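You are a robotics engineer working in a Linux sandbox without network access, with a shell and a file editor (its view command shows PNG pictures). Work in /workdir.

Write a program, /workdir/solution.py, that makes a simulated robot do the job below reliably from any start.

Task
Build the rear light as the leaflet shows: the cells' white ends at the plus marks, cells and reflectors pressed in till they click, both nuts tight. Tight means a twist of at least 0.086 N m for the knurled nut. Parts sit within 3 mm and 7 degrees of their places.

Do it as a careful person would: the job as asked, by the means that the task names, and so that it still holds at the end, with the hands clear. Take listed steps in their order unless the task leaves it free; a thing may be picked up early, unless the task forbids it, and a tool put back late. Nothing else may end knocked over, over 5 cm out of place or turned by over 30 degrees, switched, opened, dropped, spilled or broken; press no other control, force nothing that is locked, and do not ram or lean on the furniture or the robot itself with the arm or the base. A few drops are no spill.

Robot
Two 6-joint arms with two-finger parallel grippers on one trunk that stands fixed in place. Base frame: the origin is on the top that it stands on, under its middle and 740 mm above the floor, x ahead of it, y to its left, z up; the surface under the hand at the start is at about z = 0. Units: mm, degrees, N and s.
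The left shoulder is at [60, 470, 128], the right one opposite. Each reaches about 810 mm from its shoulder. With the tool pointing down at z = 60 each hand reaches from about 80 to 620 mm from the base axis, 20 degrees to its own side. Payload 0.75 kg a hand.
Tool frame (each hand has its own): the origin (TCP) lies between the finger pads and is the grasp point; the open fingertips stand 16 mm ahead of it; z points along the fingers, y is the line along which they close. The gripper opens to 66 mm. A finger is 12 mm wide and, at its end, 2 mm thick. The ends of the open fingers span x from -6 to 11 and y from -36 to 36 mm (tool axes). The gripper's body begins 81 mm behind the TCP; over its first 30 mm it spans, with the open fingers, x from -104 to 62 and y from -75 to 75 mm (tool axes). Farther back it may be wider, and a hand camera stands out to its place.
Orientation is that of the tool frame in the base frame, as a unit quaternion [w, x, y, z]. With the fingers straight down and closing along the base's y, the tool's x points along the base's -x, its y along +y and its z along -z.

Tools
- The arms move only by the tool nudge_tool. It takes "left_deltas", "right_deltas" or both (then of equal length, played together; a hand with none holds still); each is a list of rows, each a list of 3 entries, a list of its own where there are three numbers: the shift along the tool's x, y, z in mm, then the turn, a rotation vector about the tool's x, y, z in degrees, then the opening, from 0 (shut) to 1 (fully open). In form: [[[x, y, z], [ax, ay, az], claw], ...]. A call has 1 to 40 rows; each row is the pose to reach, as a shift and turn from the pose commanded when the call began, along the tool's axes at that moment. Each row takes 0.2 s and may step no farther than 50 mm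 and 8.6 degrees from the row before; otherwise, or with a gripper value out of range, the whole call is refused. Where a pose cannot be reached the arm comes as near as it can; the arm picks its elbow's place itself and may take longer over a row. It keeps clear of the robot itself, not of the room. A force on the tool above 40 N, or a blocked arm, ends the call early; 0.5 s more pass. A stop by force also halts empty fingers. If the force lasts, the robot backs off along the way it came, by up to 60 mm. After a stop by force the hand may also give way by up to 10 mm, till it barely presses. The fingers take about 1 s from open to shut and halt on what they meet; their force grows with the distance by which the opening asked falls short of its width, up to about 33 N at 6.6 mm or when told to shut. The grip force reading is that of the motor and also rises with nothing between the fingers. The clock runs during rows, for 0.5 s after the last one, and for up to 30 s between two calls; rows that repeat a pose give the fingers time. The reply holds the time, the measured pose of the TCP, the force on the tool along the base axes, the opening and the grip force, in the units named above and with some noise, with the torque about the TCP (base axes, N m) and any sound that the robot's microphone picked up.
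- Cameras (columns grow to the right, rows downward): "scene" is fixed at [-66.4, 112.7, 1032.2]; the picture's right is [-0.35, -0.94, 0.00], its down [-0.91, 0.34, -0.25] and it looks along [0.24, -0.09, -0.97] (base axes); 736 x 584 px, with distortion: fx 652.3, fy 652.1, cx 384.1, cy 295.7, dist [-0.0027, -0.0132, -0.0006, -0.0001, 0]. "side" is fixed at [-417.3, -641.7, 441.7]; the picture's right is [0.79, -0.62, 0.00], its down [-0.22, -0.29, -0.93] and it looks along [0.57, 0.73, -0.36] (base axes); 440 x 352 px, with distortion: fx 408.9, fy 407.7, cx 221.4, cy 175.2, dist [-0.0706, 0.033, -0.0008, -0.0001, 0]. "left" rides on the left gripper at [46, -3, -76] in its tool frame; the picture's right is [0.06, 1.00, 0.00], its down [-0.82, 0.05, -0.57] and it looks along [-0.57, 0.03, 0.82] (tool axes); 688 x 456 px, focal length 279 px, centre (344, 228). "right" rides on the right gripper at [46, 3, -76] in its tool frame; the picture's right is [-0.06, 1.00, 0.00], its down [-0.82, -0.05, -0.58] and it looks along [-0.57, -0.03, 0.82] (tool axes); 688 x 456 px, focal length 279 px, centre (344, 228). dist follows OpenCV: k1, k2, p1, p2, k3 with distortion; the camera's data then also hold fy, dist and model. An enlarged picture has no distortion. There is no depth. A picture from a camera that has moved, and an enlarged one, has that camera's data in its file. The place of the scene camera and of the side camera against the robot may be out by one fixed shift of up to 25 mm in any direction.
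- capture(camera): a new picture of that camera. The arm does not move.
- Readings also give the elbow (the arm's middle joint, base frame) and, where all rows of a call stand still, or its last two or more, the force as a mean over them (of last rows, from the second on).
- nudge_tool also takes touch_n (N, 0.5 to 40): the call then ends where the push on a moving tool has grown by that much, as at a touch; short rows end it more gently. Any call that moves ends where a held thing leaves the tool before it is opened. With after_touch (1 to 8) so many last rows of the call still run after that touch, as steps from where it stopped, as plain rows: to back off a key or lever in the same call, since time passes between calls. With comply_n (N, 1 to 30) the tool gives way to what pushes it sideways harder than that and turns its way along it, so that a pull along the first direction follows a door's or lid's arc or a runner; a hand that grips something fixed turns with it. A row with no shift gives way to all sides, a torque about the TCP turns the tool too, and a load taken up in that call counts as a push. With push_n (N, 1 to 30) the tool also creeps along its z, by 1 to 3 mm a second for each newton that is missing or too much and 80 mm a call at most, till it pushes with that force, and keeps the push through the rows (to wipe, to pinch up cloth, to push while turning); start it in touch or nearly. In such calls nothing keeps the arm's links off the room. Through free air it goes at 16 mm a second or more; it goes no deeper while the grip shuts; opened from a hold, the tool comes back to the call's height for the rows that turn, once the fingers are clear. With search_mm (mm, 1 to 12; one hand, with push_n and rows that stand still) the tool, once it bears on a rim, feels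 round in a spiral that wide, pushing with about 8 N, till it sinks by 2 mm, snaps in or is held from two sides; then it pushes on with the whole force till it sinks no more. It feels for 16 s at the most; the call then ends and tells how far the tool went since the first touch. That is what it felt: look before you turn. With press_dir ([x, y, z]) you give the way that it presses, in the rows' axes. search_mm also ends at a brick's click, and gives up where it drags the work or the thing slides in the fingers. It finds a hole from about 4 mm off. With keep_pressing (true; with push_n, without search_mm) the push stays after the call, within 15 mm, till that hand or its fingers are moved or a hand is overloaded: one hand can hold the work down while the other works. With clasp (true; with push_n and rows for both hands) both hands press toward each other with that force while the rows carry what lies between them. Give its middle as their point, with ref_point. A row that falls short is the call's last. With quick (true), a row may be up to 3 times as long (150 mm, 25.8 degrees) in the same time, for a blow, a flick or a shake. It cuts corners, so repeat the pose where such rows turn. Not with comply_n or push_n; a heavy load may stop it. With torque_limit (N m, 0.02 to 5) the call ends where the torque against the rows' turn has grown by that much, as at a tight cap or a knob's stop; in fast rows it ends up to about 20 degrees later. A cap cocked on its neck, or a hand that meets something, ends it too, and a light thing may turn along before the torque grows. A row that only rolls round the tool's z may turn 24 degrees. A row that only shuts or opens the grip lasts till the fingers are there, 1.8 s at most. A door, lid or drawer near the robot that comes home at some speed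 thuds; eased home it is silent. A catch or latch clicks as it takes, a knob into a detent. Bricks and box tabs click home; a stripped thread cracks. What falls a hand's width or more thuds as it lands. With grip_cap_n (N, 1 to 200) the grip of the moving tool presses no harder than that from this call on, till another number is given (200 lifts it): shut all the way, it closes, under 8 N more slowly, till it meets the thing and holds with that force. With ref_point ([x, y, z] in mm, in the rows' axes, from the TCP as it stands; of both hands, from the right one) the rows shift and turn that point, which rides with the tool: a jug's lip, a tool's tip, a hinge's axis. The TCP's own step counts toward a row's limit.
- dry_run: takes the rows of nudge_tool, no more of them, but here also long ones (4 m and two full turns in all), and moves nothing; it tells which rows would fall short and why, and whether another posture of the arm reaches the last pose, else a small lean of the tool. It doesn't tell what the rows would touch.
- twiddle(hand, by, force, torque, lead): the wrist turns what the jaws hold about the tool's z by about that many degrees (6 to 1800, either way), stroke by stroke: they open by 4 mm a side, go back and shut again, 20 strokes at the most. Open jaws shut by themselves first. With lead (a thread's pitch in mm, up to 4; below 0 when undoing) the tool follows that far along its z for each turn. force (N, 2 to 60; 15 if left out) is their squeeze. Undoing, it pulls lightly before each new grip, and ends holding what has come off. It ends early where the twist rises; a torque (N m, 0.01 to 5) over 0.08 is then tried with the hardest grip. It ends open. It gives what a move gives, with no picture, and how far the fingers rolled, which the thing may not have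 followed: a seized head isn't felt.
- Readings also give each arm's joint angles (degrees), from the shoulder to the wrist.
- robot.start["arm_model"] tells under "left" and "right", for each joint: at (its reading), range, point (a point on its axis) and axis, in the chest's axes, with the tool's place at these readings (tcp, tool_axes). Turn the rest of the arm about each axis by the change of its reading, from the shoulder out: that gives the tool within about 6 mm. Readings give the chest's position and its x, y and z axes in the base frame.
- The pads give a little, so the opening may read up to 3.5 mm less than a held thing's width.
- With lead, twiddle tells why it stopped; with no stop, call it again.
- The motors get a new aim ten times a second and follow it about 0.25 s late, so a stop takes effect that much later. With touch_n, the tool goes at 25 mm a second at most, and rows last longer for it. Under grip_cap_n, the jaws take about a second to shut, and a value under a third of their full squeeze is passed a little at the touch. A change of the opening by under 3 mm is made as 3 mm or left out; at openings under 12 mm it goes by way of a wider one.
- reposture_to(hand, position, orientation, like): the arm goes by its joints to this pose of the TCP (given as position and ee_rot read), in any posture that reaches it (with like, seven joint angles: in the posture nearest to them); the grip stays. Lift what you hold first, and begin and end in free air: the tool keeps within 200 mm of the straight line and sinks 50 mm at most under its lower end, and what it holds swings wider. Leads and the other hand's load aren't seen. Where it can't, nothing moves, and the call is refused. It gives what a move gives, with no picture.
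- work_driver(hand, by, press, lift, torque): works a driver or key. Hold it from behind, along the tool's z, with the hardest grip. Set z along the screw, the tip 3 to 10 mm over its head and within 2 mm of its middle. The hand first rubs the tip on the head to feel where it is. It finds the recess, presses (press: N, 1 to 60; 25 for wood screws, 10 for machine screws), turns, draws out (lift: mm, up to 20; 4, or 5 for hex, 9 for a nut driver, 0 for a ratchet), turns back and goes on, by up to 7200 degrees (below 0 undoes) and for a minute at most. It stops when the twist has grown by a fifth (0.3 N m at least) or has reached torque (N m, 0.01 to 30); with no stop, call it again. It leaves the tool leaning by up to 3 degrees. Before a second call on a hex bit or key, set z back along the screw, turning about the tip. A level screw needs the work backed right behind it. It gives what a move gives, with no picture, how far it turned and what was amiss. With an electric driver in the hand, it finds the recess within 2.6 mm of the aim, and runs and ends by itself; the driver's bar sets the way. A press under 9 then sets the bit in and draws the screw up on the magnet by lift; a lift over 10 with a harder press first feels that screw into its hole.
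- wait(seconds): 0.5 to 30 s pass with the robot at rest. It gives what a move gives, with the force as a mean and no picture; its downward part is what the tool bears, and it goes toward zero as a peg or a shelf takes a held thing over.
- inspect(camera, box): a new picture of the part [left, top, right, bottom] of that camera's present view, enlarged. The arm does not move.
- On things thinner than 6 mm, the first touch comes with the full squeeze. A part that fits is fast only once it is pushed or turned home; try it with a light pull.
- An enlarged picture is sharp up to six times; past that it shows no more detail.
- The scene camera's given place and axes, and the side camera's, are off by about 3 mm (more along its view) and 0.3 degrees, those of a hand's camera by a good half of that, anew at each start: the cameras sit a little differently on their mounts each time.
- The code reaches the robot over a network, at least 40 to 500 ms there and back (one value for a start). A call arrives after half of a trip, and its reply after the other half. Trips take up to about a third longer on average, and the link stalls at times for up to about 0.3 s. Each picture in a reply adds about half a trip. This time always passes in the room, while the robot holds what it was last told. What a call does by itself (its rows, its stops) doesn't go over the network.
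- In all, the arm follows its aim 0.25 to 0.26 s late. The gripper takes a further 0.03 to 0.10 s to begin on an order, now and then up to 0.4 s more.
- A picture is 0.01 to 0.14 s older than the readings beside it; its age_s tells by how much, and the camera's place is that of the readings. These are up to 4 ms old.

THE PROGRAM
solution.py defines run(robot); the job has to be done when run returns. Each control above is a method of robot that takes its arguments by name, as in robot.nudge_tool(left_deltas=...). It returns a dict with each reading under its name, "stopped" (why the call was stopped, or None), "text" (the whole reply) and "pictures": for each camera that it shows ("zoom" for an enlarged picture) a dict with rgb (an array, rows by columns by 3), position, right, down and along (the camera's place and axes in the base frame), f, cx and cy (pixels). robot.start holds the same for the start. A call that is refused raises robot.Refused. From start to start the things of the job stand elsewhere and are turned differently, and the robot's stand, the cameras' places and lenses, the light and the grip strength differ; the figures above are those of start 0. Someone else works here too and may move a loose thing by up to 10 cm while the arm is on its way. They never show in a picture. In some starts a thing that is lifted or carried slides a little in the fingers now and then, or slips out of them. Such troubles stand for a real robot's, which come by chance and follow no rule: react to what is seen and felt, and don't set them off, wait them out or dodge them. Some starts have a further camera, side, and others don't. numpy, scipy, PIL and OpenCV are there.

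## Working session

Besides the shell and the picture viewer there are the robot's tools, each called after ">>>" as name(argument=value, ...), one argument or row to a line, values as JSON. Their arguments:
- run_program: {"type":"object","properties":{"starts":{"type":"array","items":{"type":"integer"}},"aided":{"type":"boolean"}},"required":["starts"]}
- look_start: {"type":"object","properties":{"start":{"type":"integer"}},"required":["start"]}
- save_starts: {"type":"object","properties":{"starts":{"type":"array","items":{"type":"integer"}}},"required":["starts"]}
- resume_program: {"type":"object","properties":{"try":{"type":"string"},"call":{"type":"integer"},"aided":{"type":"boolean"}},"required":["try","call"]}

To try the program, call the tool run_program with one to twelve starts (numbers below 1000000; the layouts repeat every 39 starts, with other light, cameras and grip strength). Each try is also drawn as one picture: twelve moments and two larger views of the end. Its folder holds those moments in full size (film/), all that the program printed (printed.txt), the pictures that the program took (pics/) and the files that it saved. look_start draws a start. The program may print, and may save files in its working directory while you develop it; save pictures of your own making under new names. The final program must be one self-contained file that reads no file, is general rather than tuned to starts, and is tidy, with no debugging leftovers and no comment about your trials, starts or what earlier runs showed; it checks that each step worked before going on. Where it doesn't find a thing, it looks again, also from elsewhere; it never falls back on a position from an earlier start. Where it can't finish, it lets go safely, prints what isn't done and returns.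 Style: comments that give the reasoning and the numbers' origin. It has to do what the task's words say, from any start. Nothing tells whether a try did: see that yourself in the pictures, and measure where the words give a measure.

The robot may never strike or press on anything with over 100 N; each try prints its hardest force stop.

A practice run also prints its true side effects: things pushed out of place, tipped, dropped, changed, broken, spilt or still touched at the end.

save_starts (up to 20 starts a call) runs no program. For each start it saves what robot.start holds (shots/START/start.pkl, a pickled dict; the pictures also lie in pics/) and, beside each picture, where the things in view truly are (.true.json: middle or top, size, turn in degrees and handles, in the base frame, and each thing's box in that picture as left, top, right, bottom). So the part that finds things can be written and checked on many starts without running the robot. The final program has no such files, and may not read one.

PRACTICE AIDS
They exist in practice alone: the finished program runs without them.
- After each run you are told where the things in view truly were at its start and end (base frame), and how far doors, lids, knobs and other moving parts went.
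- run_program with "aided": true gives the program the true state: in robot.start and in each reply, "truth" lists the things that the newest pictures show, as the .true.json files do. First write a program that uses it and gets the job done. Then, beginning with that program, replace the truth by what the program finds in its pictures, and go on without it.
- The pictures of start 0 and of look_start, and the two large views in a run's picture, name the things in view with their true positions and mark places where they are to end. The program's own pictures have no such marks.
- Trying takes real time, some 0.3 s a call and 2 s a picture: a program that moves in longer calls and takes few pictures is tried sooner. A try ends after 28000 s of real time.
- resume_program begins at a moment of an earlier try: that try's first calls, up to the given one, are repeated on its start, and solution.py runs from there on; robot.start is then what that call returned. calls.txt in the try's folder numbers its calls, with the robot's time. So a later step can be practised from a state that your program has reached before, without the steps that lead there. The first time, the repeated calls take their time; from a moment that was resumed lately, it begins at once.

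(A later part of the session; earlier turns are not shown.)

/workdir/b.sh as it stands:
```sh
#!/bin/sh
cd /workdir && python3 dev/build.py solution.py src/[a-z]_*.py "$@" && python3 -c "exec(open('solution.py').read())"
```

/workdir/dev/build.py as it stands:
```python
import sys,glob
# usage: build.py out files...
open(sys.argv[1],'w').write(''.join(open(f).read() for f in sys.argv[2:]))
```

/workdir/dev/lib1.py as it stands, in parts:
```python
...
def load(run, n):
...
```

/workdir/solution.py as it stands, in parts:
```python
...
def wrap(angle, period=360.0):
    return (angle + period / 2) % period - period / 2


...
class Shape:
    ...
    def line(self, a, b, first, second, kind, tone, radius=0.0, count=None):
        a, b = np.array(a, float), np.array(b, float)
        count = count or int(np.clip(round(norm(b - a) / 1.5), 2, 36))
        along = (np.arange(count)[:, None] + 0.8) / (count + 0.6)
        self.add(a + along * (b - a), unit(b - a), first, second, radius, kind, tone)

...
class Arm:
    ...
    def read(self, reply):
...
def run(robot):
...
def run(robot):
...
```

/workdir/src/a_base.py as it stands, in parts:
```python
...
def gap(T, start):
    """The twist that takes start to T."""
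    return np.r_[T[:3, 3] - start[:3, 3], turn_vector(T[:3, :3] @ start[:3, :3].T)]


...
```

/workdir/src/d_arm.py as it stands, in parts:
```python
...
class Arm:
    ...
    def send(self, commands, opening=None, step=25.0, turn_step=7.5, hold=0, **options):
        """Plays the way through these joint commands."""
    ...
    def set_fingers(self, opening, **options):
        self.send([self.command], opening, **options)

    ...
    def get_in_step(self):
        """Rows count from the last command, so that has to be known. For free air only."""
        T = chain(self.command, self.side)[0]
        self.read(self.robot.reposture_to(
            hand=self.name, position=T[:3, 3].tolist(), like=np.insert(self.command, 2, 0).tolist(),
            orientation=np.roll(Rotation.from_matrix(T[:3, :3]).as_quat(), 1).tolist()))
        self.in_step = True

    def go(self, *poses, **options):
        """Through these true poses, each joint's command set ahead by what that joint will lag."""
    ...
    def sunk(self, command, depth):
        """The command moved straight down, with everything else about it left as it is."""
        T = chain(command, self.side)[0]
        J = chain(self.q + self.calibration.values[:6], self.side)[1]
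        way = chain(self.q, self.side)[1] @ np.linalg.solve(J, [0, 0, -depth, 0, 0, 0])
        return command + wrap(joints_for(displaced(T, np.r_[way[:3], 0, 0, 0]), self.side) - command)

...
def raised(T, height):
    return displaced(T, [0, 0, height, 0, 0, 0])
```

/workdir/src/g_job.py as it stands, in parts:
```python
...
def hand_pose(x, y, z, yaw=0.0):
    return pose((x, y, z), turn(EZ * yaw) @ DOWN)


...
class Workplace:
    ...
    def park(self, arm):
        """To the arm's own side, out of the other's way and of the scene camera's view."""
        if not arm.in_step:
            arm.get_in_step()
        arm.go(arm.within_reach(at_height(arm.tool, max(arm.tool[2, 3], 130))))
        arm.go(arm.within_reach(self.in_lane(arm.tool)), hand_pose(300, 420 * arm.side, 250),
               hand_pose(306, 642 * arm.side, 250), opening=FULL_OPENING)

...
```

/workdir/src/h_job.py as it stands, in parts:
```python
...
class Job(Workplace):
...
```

```bash
cd /workdir && cut -c1-220 runs/031_start55/printed.txt
```

```text
### nudge 4 t 36.3
   -0.25 -0.21  0.12  1.19  1.50  1.67  1.70  2.16  1.37  1.83  1.77  2.02  2.56  2.57  2.63  1.79  2.22  3.36  4.29  3.74  3.28  2.81  2.98  3.23  2.64  2.49  3.03  2.56  1.80  2.06 | sd of steps 0.53
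    1.81  1.17  1.32  1.45  1.83  0.77  0.76  1.30  1.04  1.39  2.34  1.50  1.42  0.60  0.54  0.10  0.47  1.09  0.99  0.01  0.54  0.64  1.16  1.41  1.88  1.81  1.78  1.45  1.80  0.71 | sd of steps 0.54
   -17.81 -18.62 -17.61 -16.71 -17.80 -16.73 -16.22 -15.81 -15.70 -14.52 -15.72 -15.51 -15.73 -14.80 -13.91 -14.72 -14.40 -13.52 -13.69 -13.29 -13.72 -12.50 -12.41 -11.71 -10.71 -11.32 -12.30 -11.90 -11.39 -10.72 | sd of
    1.94  1.89  1.90  1.89  1.96  1.82  1.87  1.85  1.91  1.77  1.87  1.87  1.78  1.81  1.72  1.79  1.81  1.73  1.72  1.69  1.76  1.68  1.74  1.67  1.63  1.65  1.66  1.64  1.65  1.58 | sd of steps 0.06
    1.00  0.98  0.95  0.97  0.98  0.83  0.84  0.84  0.82  0.77  0.80  0.80  0.75  0.74  0.70  0.74  0.73  0.68  0.69  0.66  0.67  0.63  0.66  0.64  0.59  0.59  0.59  0.56  0.55  0.53 | sd of steps 0.04
   -0.10 -0.07 -0.11 -0.24 -0.29 -0.23 -0.23 -0.32 -0.20 -0.28 -0.32 -0.31 -0.37 -0.33 -0.34 -0.23 -0.30 -0.47 -0.60 -0.48 -0.45 -0.40 -0.46 -0.51 -0.45 -0.43 -0.51 -0.43 -0.34 -0.33 | sd of steps 0.08
    1.91  2.04  2.00  2.03  2.09  2.12  2.14  2.05  2.06  1.88  1.85  2.01  2.01  2.12  2.02  2.14  2.11  1.97  2.05  2.14  2.10  1.92  1.88  1.77  1.57  1.62  1.74  1.72  1.60  1.71 | sd of steps 0.10
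    0.28  0.24  0.14 -0.06  0.08 -0.15 -0.25 -0.16 -0.18 -0.09  0.23 -0.04  0.03 -0.31 -0.31 -0.30 -0.28 -0.22 -0.29 -0.47 -0.29 -0.25 -0.19 -0.15 -0.04  0.03  0.10  0.05  0.15 -0.12 | sd of steps 0.15
    0.09  0.09  0.08  0.10  0.08  0.01  0.01  0.02 -0.01  0.00 -0.00  0.01 -0.00 -0.02 -0.01  0.02  0.01 -0.00  0.01 -0.00 -0.00  0.00  0.01  0.02 -0.00  0.00  0.01 -0.00 -0.00  0.01 | sd of steps 0.02
   -0.01 -0.15 -0.02  0.15  0.02  0.03  0.17  0.15  0.19  0.14 -0.04  0.07 -0.10  0.14  0.14  0.10  0.13  0.11  0.09  0.15  0.08  0.13  0.17  0.16  0.21  0.10 -0.07 -0.04 -0.00  0.08 | sd of steps 0.10
   -0.37 -0.36 -0.35 -0.45 -0.54 -0.55 -0.55 -0.66 -0.47 -0.59 -0.61 -0.53 -0.66 -0.59 -0.73 -0.57 -0.61 -0.76 -0.82 -0.78 -0.74 -0.71 -0.78 -0.76 -0.74 -0.73 -0.73 -0.73 -0.63 -0.65 | sd of steps 0.08
### repo 4 t 65.7
    0.16  0.29  0.64  0.67  0.21  0.36  0.51  0.93  0.99  0.92  0.89  0.60  0.34  0.49  0.73  1.06  0.41  1.24  0.80  0.14  0.60  1.50  1.05  1.21  1.12  1.27  1.22  0.47  1.11  1.17 | sd of steps 0.41
    1.50  1.45  1.42  1.59  0.92  1.25  1.44  1.70  1.53  0.77  1.62  1.88  1.15  1.18  1.14  1.21  1.57  1.19  0.83  1.11  0.78  1.43  1.18  1.81  0.99  1.35  1.48  1.13  1.48  1.30 | sd of steps 0.42
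   -17.52 -17.30 -16.73 -16.42 -16.41 -15.92 -16.12 -15.71 -15.42 -14.60 -15.01 -14.72 -14.02 -14.73 -13.43 -13.59 -12.82 -13.11 -13.01 -12.62 -12.29 -11.41 -11.89 -11.53 -10.90 -11.40 -10.12 -10.80 -10.50 -10.24 | sd of
    1.98  1.95  1.89  1.90  1.96  1.90  1.90  1.85  1.88  1.78  1.86  1.87  1.82  1.79  1.75  1.74  1.75  1.74  1.70  1.69  1.73  1.78  1.77  1.78  1.71  1.70  1.62  1.69  1.70  1.65 | sd of steps 0.04
    0.91  0.88  0.87  0.86  0.87  0.83  0.85  0.80  0.80  0.74  0.80  0.77  0.74  0.72  0.70  0.69  0.68  0.66  0.64  0.64  0.57  0.64  0.64  0.65  0.58  0.59  0.55  0.57  0.57  0.54 | sd of steps 0.03
   -0.09 -0.10 -0.14 -0.15 -0.07 -0.09 -0.13 -0.18 -0.19 -0.14 -0.19 -0.16 -0.09 -0.11 -0.14 -0.19 -0.12 -0.21 -0.14 -0.07 -0.08 -0.25 -0.19 -0.25 -0.19 -0.24 -0.24 -0.12 -0.23 -0.23 | sd of steps 0.06
    1.99  1.98  1.96  1.92  2.06  1.94  1.93  1.86  1.91  1.93  1.86  1.78  1.82  1.85  1.78  1.80  1.66  1.79  1.79  1.68  1.76  1.70  1.74  1.64  1.68  1.66  1.51  1.61  1.59  1.57 | sd of steps 0.08
    0.08  0.09  0.03  0.07 -0.13 -0.01  0.06  0.12  0.02 -0.15  0.07  0.16 -0.02  0.10 -0.03  0.00  0.09 -0.03 -0.03  0.08 -0.09 -0.15 -0.09  0.01 -0.16 -0.01 -0.03 -0.02 -0.02 -0.03 | sd of steps 0.11
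   -0.01 -0.02  0.00 -0.00 -0.01 -0.02  0.01 -0.01 -0.01 -0.02  0.01 -0.01 -0.01 -0.01 -0.01 -0.01 -0.00 -0.02 -0.01  0.00 -0.07 -0.02 -0.01  0.00 -0.02 -0.00 -0.01  0.00  0.00  0.01 | sd of steps 0.02
    0.10  0.07  0.09  0.10  0.22  0.14  0.08  0.03  0.11  0.15  0.09  0.08  0.16 -0.02  0.14  0.08  0.13  0.10  0.06  0.05  0.15  0.34  0.23  0.25  0.28  0.15  0.23  0.18  0.23  0.19 | sd of steps 0.08
   -0.07 -0.06 -0.15 -0.15 -0.14 -0.15 -0.15 -0.16 -0.07 -0.09 -0.11 -0.13 -0.06 -0.09 -0.13 -0.07 -0.01 -0.16 -0.12 -0.08 -0.14 -0.41 -0.28 -0.36 -0.24 -0.33 -0.33 -0.23 -0.33 -0.25 | sd of steps 0.08
### nudge 1.5 t 94.8
    1.62  1.38  1.87  1.85  1.20  2.18  2.26  1.53  0.83  1.08  0.09  0.45  0.71  1.09  0.70  0.23  0.35  0.02  0.38  0.19  0.27  0.23  0.59  0.89  1.37  1.63  1.12  1.80  1.78  1.95 | sd of steps 0.46
    2.03  2.06  2.33  1.35  1.44  0.64  1.63  1.43  1.51  1.19  1.19  2.00  1.73  1.37  0.16 -0.10 -0.34  0.18  0.06 -0.14 -0.55 -0.25  0.03 -0.07  0.22  0.21 -0.07 -0.92 -0.19 -0.41 | sd of steps 0.50
   -17.42 -18.40 -18.32 -17.92 -17.30 -17.72 -17.01 -17.59 -16.31 -16.90 -16.60 -17.23 -17.20 -16.82 -16.43 -16.61 -16.82 -16.31 -15.82 -16.21 -16.11 -15.71 -15.72 -16.60 -16.32 -16.01 -16.01 -14.92 -14.91 -15.12 | sd of
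    2.05  2.02  2.12  2.06  2.04  2.05  2.00  1.96  1.94  1.95  1.95  1.99  2.00  1.96  1.97  1.88  1.91  1.88  1.93  1.89  1.91  1.87  1.88  1.94  1.91  1.91  1.88  1.76  1.83  1.82 | sd of steps 0.05
    1.10  1.08  1.13  1.10  1.06  1.07  1.05  1.01  1.01  1.09  1.11  1.13  1.11  1.08  1.10  1.03  1.07  1.05  1.05  1.07  1.07  1.04  1.01  1.06  1.04  1.03  1.02  0.95  1.00  0.98 | sd of steps 0.03
   -0.32 -0.29 -0.36 -0.31 -0.24 -0.30 -0.37 -0.27 -0.21 -0.25 -0.15 -0.23 -0.24 -0.26 -0.17 -0.10 -0.11 -0.09 -0.12 -0.11 -0.09 -0.10 -0.14 -0.18 -0.25 -0.28 -0.21 -0.24 -0.28 -0.29 | sd of steps 0.05
    2.13  2.11  2.19  2.31  2.19  2.46  2.20  2.16  2.02  2.15  2.06  2.00  2.08  2.13  2.31  2.25  2.35  2.18  2.24  2.26  2.35  2.24  2.22  2.35  2.30  2.31  2.29  2.35  2.27  2.33 | sd of steps 0.11
   -0.18  0.04 -0.08 -0.35 -0.26 -0.62 -0.32 -0.13 -0.13 -0.23 -0.13  0.10 -0.01 -0.16 -0.53 -0.39 -0.49 -0.30 -0.49 -0.43 -0.58 -0.47 -0.43 -0.46 -0.42 -0.48 -0.45 -0.75 -0.61 -0.65 | sd of steps 0.18
    0.11  0.11  0.11  0.12  0.10  0.10  0.11  0.09  0.11  0.18  0.21  0.21  0.19  0.17  0.20  0.18  0.21  0.20  0.18  0.22  0.22  0.21  0.18  0.20  0.20  0.18  0.20  0.18  0.20  0.19 | sd of steps 0.02
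    0.37  0.13  0.29  0.37  0.37  0.48  0.38  0.17  0.30  0.30  0.30  0.17  0.21  0.26  0.47  0.27  0.32  0.26  0.44  0.33  0.41  0.36  0.34  0.31  0.29  0.34  0.28  0.39  0.41  0.38 | sd of steps 0.11
   -0.65 -0.62 -0.69 -0.56 -0.53 -0.61 -0.68 -0.55 -0.52 -0.50 -0.47 -0.55 -0.52 -0.59 -0.47 -0.45 -0.42 -0.40 -0.48 -0.46 -0.33 -0.41 -0.39 -0.47 -0.55 -0.54 -0.52 -0.50 -0.58 -0.57 | sd of steps 0.07
### repo 1.5 t 123.0
    1.79  1.37  1.84  1.63  1.31  1.58  1.46  1.74  1.12  1.29  1.48  0.64  0.64  1.00  0.80  1.27  1.32  1.30  1.00  1.17  1.33  1.53  1.42  0.90  1.26  1.04  1.30  0.89  1.16  0.86 | sd of steps 0.33
    1.94  2.14  1.98  1.65  1.63  2.16  1.75  1.62  1.35  1.70  1.61  1.43  1.61  1.33  1.27  0.88  1.67  1.37  1.04  1.95  1.76  1.57  1.63  1.83  1.53  1.14  1.63  1.51  1.20  1.73 | sd of steps 0.36
   -18.01 -17.81 -17.82 -17.30 -17.63 -17.51 -17.40 -17.31 -17.51 -17.23 -17.22 -17.00 -17.10 -16.49 -16.22 -16.42 -16.33 -16.39 -16.21 -16.00 -15.60 -15.41 -15.72 -15.11 -15.82 -15.02 -15.20 -15.14 -15.61 -14.32 | sd of
    2.07  2.10  2.11  2.07  2.02  2.08  2.05  2.00  1.99  2.03  2.00  2.04  2.07  2.02  1.97  1.89  1.94  1.98  1.89  1.97  1.95  1.95  1.94  1.95  1.91  1.84  1.88  1.87  1.93  1.85 | sd of steps 0.05
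    0.96  0.97  0.99  0.97  0.94  0.97  0.96  0.91  0.93  0.92  0.92  0.92  0.96  0.92  0.89  0.96  0.95  0.97  0.93  0.97  0.95  0.97  0.96  0.97  0.93  0.90  0.89  0.89  0.91  0.90 | sd of steps 0.03
   -0.28 -0.25 -0.29 -0.26 -0.22 -0.28 -0.25 -0.26 -0.19 -0.22 -0.24 -0.14 -0.16 -0.18 -0.15 -0.23 -0.26 -0.25 -0.20 -0.27 -0.27 -0.30 -0.29 -0.24 -0.26 -0.22 -0.26 -0.22 -0.23 -0.23 | sd of steps 0.04
    2.15  2.09  2.18  2.17  2.12  2.08  2.13  2.12  2.13  2.09  2.11  2.09  2.09  2.10  2.05  2.14  2.02  2.11  2.07  1.98  1.99  2.03  2.02  1.93  2.01  1.97  1.93  1.92  2.06  1.83 | sd of steps 0.07
   -0.11 -0.04 -0.17 -0.24 -0.08 -0.04 -0.13 -0.12 -0.09 -0.07 -0.09 -0.09 -0.06 -0.19 -0.13 -0.24 -0.05 -0.17 -0.13 -0.01 -0.10 -0.20 -0.11 -0.07 -0.05 -0.14 -0.03 -0.01 -0.13 -0.01 | sd of steps 0.09
   -0.01 -0.01  0.00  0.00  0.01  0.01  0.01 -0.01  0.01 -0.01  0.01  0.00  0.02  0.01  0.01  0.11  0.08  0.08  0.09  0.09  0.08  0.11  0.10  0.11  0.10  0.11  0.08  0.09  0.08  0.11 | sd of steps 0.02
    0.24  0.26  0.32  0.35  0.19  0.25  0.26  0.19  0.15  0.20  0.18  0.24  0.25  0.30  0.25  0.22  0.19  0.27  0.17  0.23  0.28  0.35  0.26  0.32  0.17  0.21  0.18  0.16  0.21  0.24 | sd of steps 0.07
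   -0.25 -0.22 -0.19 -0.16 -0.23 -0.21 -0.18 -0.25 -0.22 -0.20 -0.27 -0.15 -0.22 -0.19 -0.17 -0.25 -0.22 -0.20 -0.18 -0.26 -0.23 -0.21 -0.29 -0.17 -0.15 -0.14 -0.22 -0.20 -0.18 -0.17 | sd of steps 0.05
### comply 4 t 151.1
    0.27  0.29  0.54  0.68  0.14  0.57  0.72  0.94  0.69  0.62  1.09  0.88  0.74  1.08  0.94  1.47  1.50  1.85  1.38  1.32  1.20  1.82  1.66  1.81  1.63  2.08  1.51  2.06  2.20  1.65 | sd of steps 0.34
    2.22  1.56  1.43  1.77  1.43  1.58  1.50  2.05  1.74  0.89  1.03  1.62  1.47  1.52  1.85  1.53  1.65  1.59  1.46  1.59  1.34  1.51  1.76  1.74  1.35  1.14  1.46  1.60  1.08  1.23 | sd of steps 0.33
   -17.23 -16.82 -16.51 -16.31 -16.21 -15.62 -15.73 -15.33 -15.82 -14.81 -14.92 -14.81 -14.30 -14.50 -13.52 -13.20 -13.12 -13.40 -12.61 -12.22 -12.83 -11.71 -11.60 -11.68 -11.32 -11.00 -10.94 -10.91 -10.31 -9.98 | sd of 
    1.98  1.96  1.87  1.97  1.97  1.86  1.89  1.87  1.93  1.81  1.79  1.82  1.77  1.80  1.80  1.76  1.77  1.78  1.71  1.73  1.75  1.75  1.70  1.69  1.66  1.62  1.59  1.65  1.64  1.67 | sd of steps 0.05
    0.94  0.89  0.86  0.89  0.91  0.83  0.84  0.81  0.84  0.76  0.77  0.75  0.74  0.74  0.74  0.72  0.69  0.68  0.65  0.64  0.67  0.65  0.61  0.62  0.57  0.57  0.53  0.55  0.54  0.45 | sd of steps 0.03
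   -0.14 -0.10 -0.13 -0.16 -0.09 -0.14 -0.15 -0.20 -0.17 -0.11 -0.18 -0.18 -0.16 -0.20 -0.21 -0.26 -0.26 -0.30 -0.24 -0.23 -0.22 -0.31 -0.30 -0.33 -0.28 -0.34 -0.27 -0.36 -0.36 -0.25 | sd of steps 0.05
    1.86  1.95  1.92  1.94  1.96  1.86  1.91  1.80  1.91  1.91  1.93  1.82  1.78  1.83  1.72  1.77  1.75  1.81  1.71  1.68  1.77  1.71  1.62  1.64  1.64  1.67  1.56  1.60  1.66  1.59 | sd of steps 0.07
    0.25  0.05  0.06  0.01 -0.02  0.07  0.02  0.15  0.10 -0.09 -0.06  0.12  0.10  0.08  0.09 -0.03  0.01 -0.00  0.01  0.00  0.01 -0.11  0.03  0.04 -0.02 -0.10  0.07  0.02 -0.15 -0.11 | sd of steps 0.09
    0.01 -0.02  0.01 -0.01  0.02  0.00 -0.00 -0.02  0.00 -0.01  0.01 -0.02  0.00 -0.00  0.01  0.01 -0.02 -0.02 -0.01 -0.03  0.01 -0.00 -0.01  0.01 -0.02 -0.00 -0.02 -0.01 -0.01 -0.10 | sd of steps 0.02
    0.08  0.15  0.08  0.22  0.23  0.12  0.13  0.09  0.10  0.13  0.08  0.03  0.04  0.03  0.14  0.17  0.15  0.10  0.11  0.17  0.09  0.26  0.16  0.12  0.13  0.15  0.05  0.11  0.22  0.25 | sd of steps 0.07
   -0.27 -0.26 -0.25 -0.35 -0.24 -0.35 -0.35 -0.36 -0.27 -0.29 -0.31 -0.33 -0.36 -0.39 -0.33 -0.37 -0.41 -0.36 -0.32 -0.38 -0.44 -0.51 -0.38 -0.46 -0.34 -0.43 -0.43 -0.53 -0.43 -0.45 | sd of steps 0.07
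### touch 4 t 179.7
    1.25  1.19  2.14  1.47  0.92  2.16  1.41  1.44  1.56  1.72  1.16  1.41  1.26  1.31  1.53  1.97  2.44  2.17  2.42  3.35  2.30  2.61  2.95  2.30  2.15  1.77  2.22  1.56  2.30  1.23 | sd of steps 0.58
    1.93  0.66  1.53  1.19  0.70  0.55  0.55  2.06  1.87  1.19  0.75  0.58  1.74  1.61  0.67  0.99  0.95  1.21  1.34  0.99 -0.14  0.00  0.56  1.13  0.76  0.92  0.97  1.02  0.68  0.71 | sd of steps 0.60
   -17.80 -18.01 -17.10 -16.51 -16.02 -15.43 -16.21 -16.03 -15.41 -15.42 -16.00 -15.52 -15.80 -15.21 -14.31 -14.21 -13.62 -12.79 -12.92 -12.33 -12.93 -12.11 -11.69 -12.31 -11.62 -11.31 -11.41 -10.12 -9.89 -9.81 | sd of s
    1.81  1.92  2.02  2.06  2.05  2.02  1.96  2.02  2.00  1.89  1.97  1.94  1.97  1.96  1.85  1.94  1.90  1.87  1.95  1.80  1.85  1.85  1.91  1.81  1.72  1.84  1.76  1.73  1.78  1.78 | sd of steps 0.07
    0.96  0.99  1.05  1.04  1.02  0.99  0.99  0.98  0.97  0.92  0.94  0.92  0.83  0.83  0.76  0.77  0.79  0.75  0.78  0.70  0.72  0.68  0.69  0.66  0.62  0.62  0.60  0.57  0.59  0.56 | sd of steps 0.03
   -0.27 -0.19 -0.35 -0.26 -0.17 -0.30 -0.23 -0.30 -0.31 -0.30 -0.21 -0.24 -0.24 -0.25 -0.22 -0.29 -0.36 -0.34 -0.38 -0.48 -0.30 -0.34 -0.41 -0.36 -0.33 -0.28 -0.35 -0.26 -0.35 -0.20 | sd of steps 0.08
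    1.92  2.26  2.23  2.23  2.24  2.32  2.25  2.01  2.02  2.07  2.19  2.19  2.00  1.99  2.04  2.07  2.06  1.93  1.99  1.96  2.16  2.11  2.04  1.89  1.84  1.84  1.82  1.68  1.80  1.73 | sd of steps 0.11
    0.26 -0.25 -0.33 -0.42 -0.51 -0.72 -0.43 -0.05 -0.15 -0.21 -0.26 -0.33  0.06 -0.02 -0.24 -0.28 -0.37 -0.30 -0.34 -0.40 -0.54 -0.60 -0.57 -0.19 -0.24 -0.28 -0.21 -0.24 -0.43 -0.33 | sd of steps 0.19
    0.10  0.09  0.10  0.10  0.09  0.08  0.11  0.08  0.09  0.10  0.10  0.10  0.01  0.02  0.00 -0.01  0.02  0.01  0.02 -0.00  0.02 -0.01 -0.01 -0.00  0.01 -0.02 -0.01 -0.02 -0.01 -0.03 | sd of steps 0.02
   -0.13  0.15  0.38  0.50  0.55  0.65  0.37  0.28  0.36  0.24  0.25  0.28  0.08  0.15  0.20  0.30  0.36  0.39  0.45  0.37  0.36  0.47  0.55  0.23  0.22  0.38  0.24  0.39  0.51  0.47 | sd of steps 0.14
   -0.47 -0.46 -0.45 -0.45 -0.34 -0.45 -0.45 -0.46 -0.47 -0.39 -0.31 -0.43 -0.46 -0.49 -0.43 -0.47 -0.51 -0.46 -0.52 -0.68 -0.54 -0.61 -0.58 -0.56 -0.44 -0.43 -0.53 -0.53 -0.53 -0.35 | sd of steps 0.08
```

```bash
cd /workdir && cat > dev/lag2.py <<'E'
import pickle, sys, glob, numpy as np, cv2
exec(open('/workdir/solution.py').read().split('def run(robot)')[0])
files=sorted(glob.glob('runs/028_*/log.pkl'))
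img=np.full((len(files)*170,1500,3),255,np.uint8)
for r,f in enumerate(files):
    log=pickle.load(open(f,'rb'))
    oy=r*170+85
    for v in (-1,-.5,0,.5,1): cv2.line(img,(0,int(oy-v*70)),(1500,int(oy-v*70)),(210,210,210) if v else (0,0,0),1)
    last={}
    for call,name,ins,cmd,q,F,M,op in log:
        x=int(call*1.3)
        if not ins: cv2.line(img,(x,oy-80),(x,oy+80),(0,200,255),1)
        a=last.get(name); last[name]=q
        if a is None or not ins: continue
        mv=wrap(q-a); dq=wrap(q-cmd)
        if abs(mv[0])>.1: cv2.circle(img,(x,int(oy-(dq[0]+.15*np.sign(mv[0]))*70)),2,(255,0,0) if name=='left' else (0,160,0),-1)
        if mv[2]>.2 and abs(F[2])<6.5: cv2.circle(img,(x,int(oy-dq[2]*70)),1,(0,0,255),-1)
cv2.imwrite('dev/lag1.png',img)
E
python3 dev/lag2.py
```

```text
(no output)
```

View /workdir/dev/lag1.png

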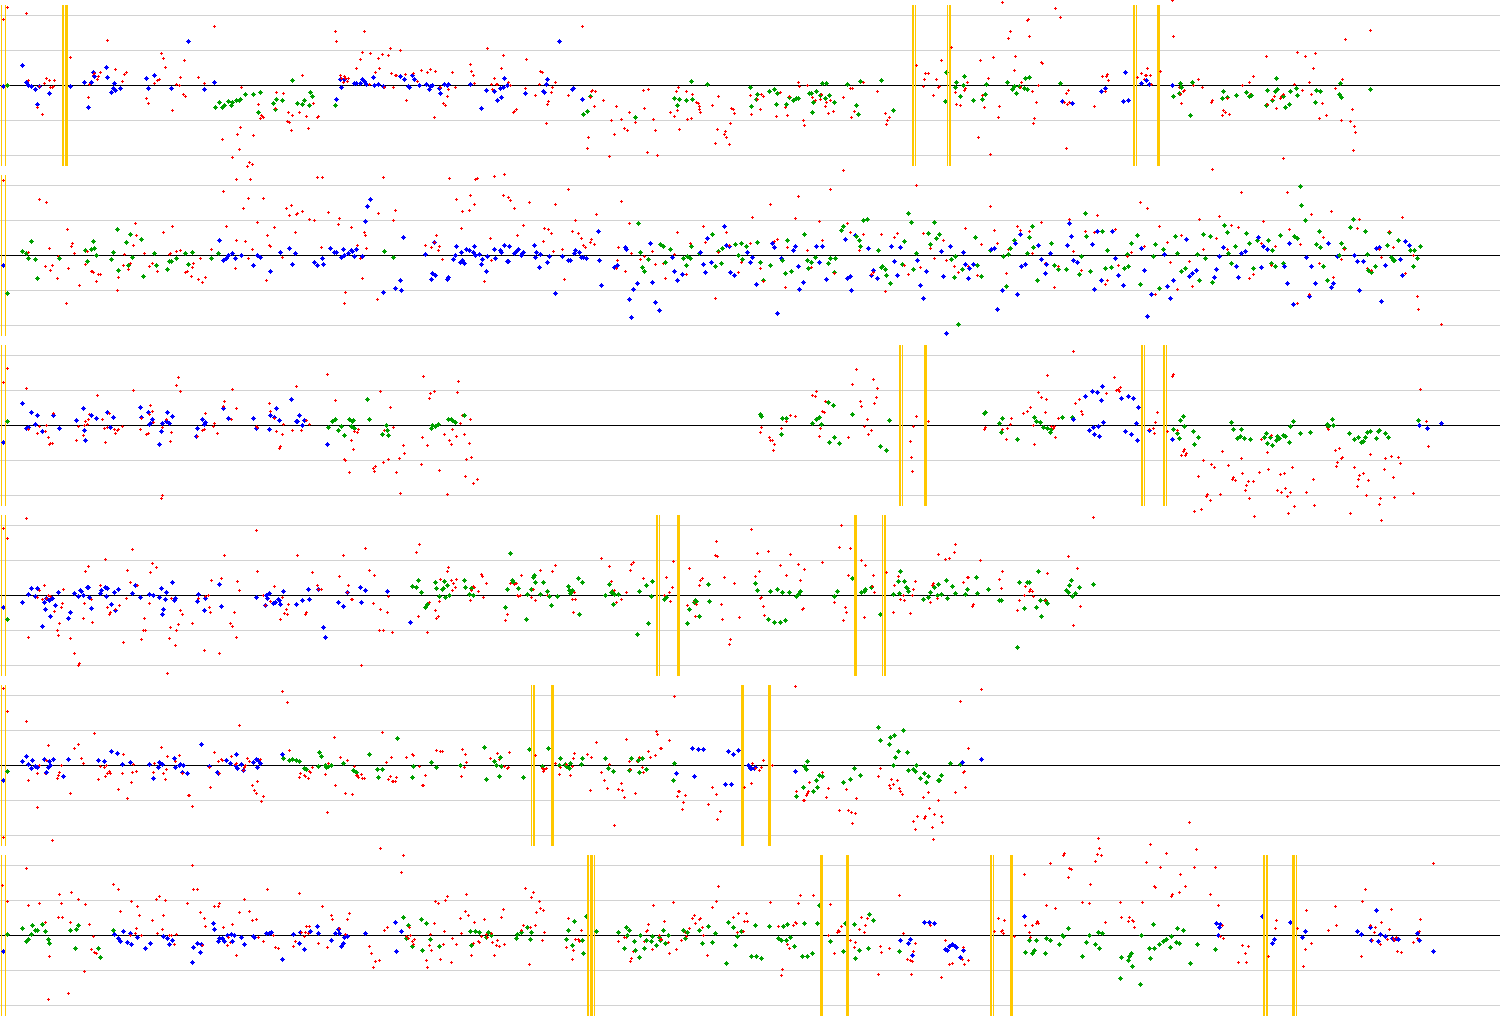

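```bash
cd /workdir && cat > dev/x8.py <<'E'

def run(robot):
    np.set_printoptions(linewidth=220, suppress=True, precision=2)
    job = Job(robot)
    arm = job.arms[0]; job.park(job.arms[1]); arm.get_in_step()
    C = dict(comply_n=30)
    def show(tag):
        print("  ", tag, arm.reply["time"], gap(arm.tool, T)[:5], "dq", wrap(arm.q - arm.command), "F", arm.force)
    for x, y, yaw, z in ((270, -20, -60, 100), (260, 60, 30, 100), (330, 150, 100, 60)):
        T = hand_pose(x, y, z, yaw)
        for mode in ("plain start", "comply start", "take up"):
            print("###", x, y, mode)
            arm.go(raised(T, 50)); arm.go(raised(T, 28), raised(T, 24), step=8, **(C if mode != "plain start" else {})); show("start")
            if mode == "take up":
                c = arm.command.copy(); c[1] = max(c[1], arm.q[1] - 0.6); arm.send([c], **C); show("taken")
            for k in range(8):
                arm.send([arm.sunk(arm.command, 3)], step=4, hold=k > 3, **C); show("sink")
            arm.set_fingers(40); show("fing"); arm.set_fingers(66); show("fing")
    arm.send([arm.sunk(arm.command, -3)], step=4, hold=2, **C)
    print(arm.reply["text"])
E
./b.sh dev/x8.py
```

```text
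(no output)
```

>>> run_program(
  starts=[55],
)

```text
start 55: the program ran to its end; ended at 129 s after 116 calls; force stops 0; side effects: none; picture: runs/032_start55/film.png
truly, at the start (base frame, mm): diode board middle [421.0, -77.0, 7.0], turned -156.0 degrees; mirror cup middle [233.0, -42.0, 5.0], turned 125.0 degrees; light cover middle [347.0, -212.0, 11.0], turned 165.0 degrees; battery cell middle [171.0, 202.0, 7.0], turned 13.0 degrees; prism reflector middle [311.0, -297.0, 5.0], turned -95.0 degrees; knurled nut middle [197.0, -181.0, 6.0], turned 104.0 degrees; battery cell middle [407.0, 52.0, 7.0], turned 121.0 degrees; prism reflector middle [328.0, -431.0, 5.0], turned 178.0 degrees; knurled nut middle [75.0, -214.0, 6.0], turned 58.0 degrees; rear light leaflet middle [597.0, -25.0, 133.0], turned -99.0 degrees
truly, at the end (base frame, mm): diode board middle [421.0, -77.0, 7.0], turned -156.0 degrees; mirror cup middle [233.0, -42.0, 5.0], turned 125.0 degrees; light cover middle [347.0, -212.0, 11.0], turned 165.0 degrees; battery cell middle [171.0, 202.0, 7.0], turned 13.0 degrees; prism reflector middle [311.0, -297.0, 5.0], turned -95.0 degrees; knurled nut middle [197.0, -181.0, 6.0], turned 104.0 degrees; battery cell middle [407.0, 52.0, 7.0], turned 121.0 degrees; prism reflector middle [328.0, -431.0, 5.0], turned 178.0 degrees; knurled nut middle [75.0, -214.0, 6.0], turned 58.0 degrees; rear light leaflet middle [597.0, -25.0, 133.0], turned -99.0 degrees; lens wipe box middle [710.0, 325.0, 38.0], turned -94.0 degrees
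 0.43  1.6  -0.2  -1.83  0.17] F [ 0.4 -1.5  3.8]
   sink 112.0 [-1.27  0.36 -4.13 -0.22 -0.3 ] dq [ 0.35  0.38  1.6  -0.2  -1.75  0.07] F [ 1.1 -0.9  3.6]
   fing 113.2 [-1.64  0.36 -4.65 -0.38  0.05] dq [ 0.21  0.44  1.62  0.23 -1.73 -0.23] F [-0.66  0.23  3.33]
   fing 114.4 [-1.06  0.97 -5.73 -0.17 -0.01] dq [ 0.19  0.59  1.61  0.02 -1.75  0.27] F [-1.14  1.44  2.94]
### 330 150 take up
   start 117.4 [-3.19 -0.04 21.3  -0.09  0.02] dq [ 0.12  0.09  1.59 -0.01 -1.21  0.42] F [ 0.8 -1.1  5.1]
   taken 118.2 [-3.3   0.06 21.07 -0.06  0.04] dq [ 0.12  0.1   1.62 -0.01 -1.22  0.42] F [ 1.4 -1.1  4. ]
   sink 119.1 [-3.38 -0.61 18.38 -0.14  0.01] dq [ 0.17  0.12  1.52  0.01 -1.22  0.42] F [ 1.5 -1.2  5.3]
   sink 119.9 [-3.58 -0.13 15.77 -0.07  0.05] dq [ 0.16  0.07  1.53  0.   -1.1   0.43] F [ 1.2 -1.3  4.2]
   sink 120.7 [-3.48 -0.23 12.6  -0.06  0.06] dq [ 0.16  0.13  1.48  0.   -1.1   0.43] F [ 1.1 -0.2  5.1]
   sink 121.5 [-3.86  0.15  9.67 -0.07  0.05] dq [ 0.16  0.04  1.61  0.01 -1.15  0.43] F [ 0.5 -1.3  4.8]
   sink 122.5 [-3.66 -0.05  6.56 -0.07  0.05] dq [ 0.16  0.11  1.53  0.   -1.14  0.43] F [ 0.9 -0.9  4.4]
   sink 123.5 [-3.68 -0.21  3.49 -0.1   0.03] dq [ 0.17  0.13  1.52  0.01 -1.19  0.43] F [ 2.1 -1.6  4.2]
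   sink 124.6 [-3.87 -0.13  0.39 -0.13  0.02] dq [ 0.18  0.1   1.6   0.01 -1.26  0.43] F [ 1.3 -1.1  4.4]
   sink 125.6 [-3.76 -0.24 -2.52 -0.14  0.01] dq [ 0.18  0.13  1.54  0.01 -1.24  0.43] F [ 1.1 -0.4  4.9]
   fing 126.8 [-3.76 -0.36 -3.41 -0.15 -0.14] dq [ 0.24  0.16  1.69 -0.1  -1.53  0.43] F [ 1.43 -1.63  4.08]
   fing 128.0 [-4.4   0.29 -4.52  0.14  0.11] dq [ 0.25  0.32  1.67 -0.1  -1.29  0.43] F [-0.51  0.46  2.43]
time: 129.2
left_position: [325.2, 150.8, 55.5]
left_ee_rot: [0.0, 0.764, -0.645, -0.003]
left_ft_force: [-0.3, 1.3, -0.8]
left_mean force: [-0.15, 0.22, -0.4]
left_torque: [-0.15, -0.19, -0.05]
left_opening: 66.0
left_gripper_force: 0.0
left_joint angles: [50.3, 18.2, 0.0, 99.5, 0.0, 62.6, 149.9]
left_elbow: [156.1, 354.2, 393.9]
right_position: [307.1, -647.9, 253.2]
right_ee_rot: [0.005, -0.001, 1.0, -0.001]
right_ft_force: [0.2, 1.0, 0.5]
right_mean force: [-0.09, -0.32, 0.09]
right_torque: [0.01, -0.01, 0.02]
right_opening: 66.0
right_gripper_force: 0.2
right_joint angles: [-35.9, -10.6, 0.0, 97.0, 0.2, 93.1, -36.0]
right_elbow: [63.1, -471.9, 434.1]
left joints allow a turn about the tool's z of: [320.0, -20.0]
chest position: [-0.1, 0.1, 128.1]
chest axes: [[1.0, 0.0, 0.0], [0.0, 1.0, 0.0], [0.0, 0.0, 1.0]]
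```

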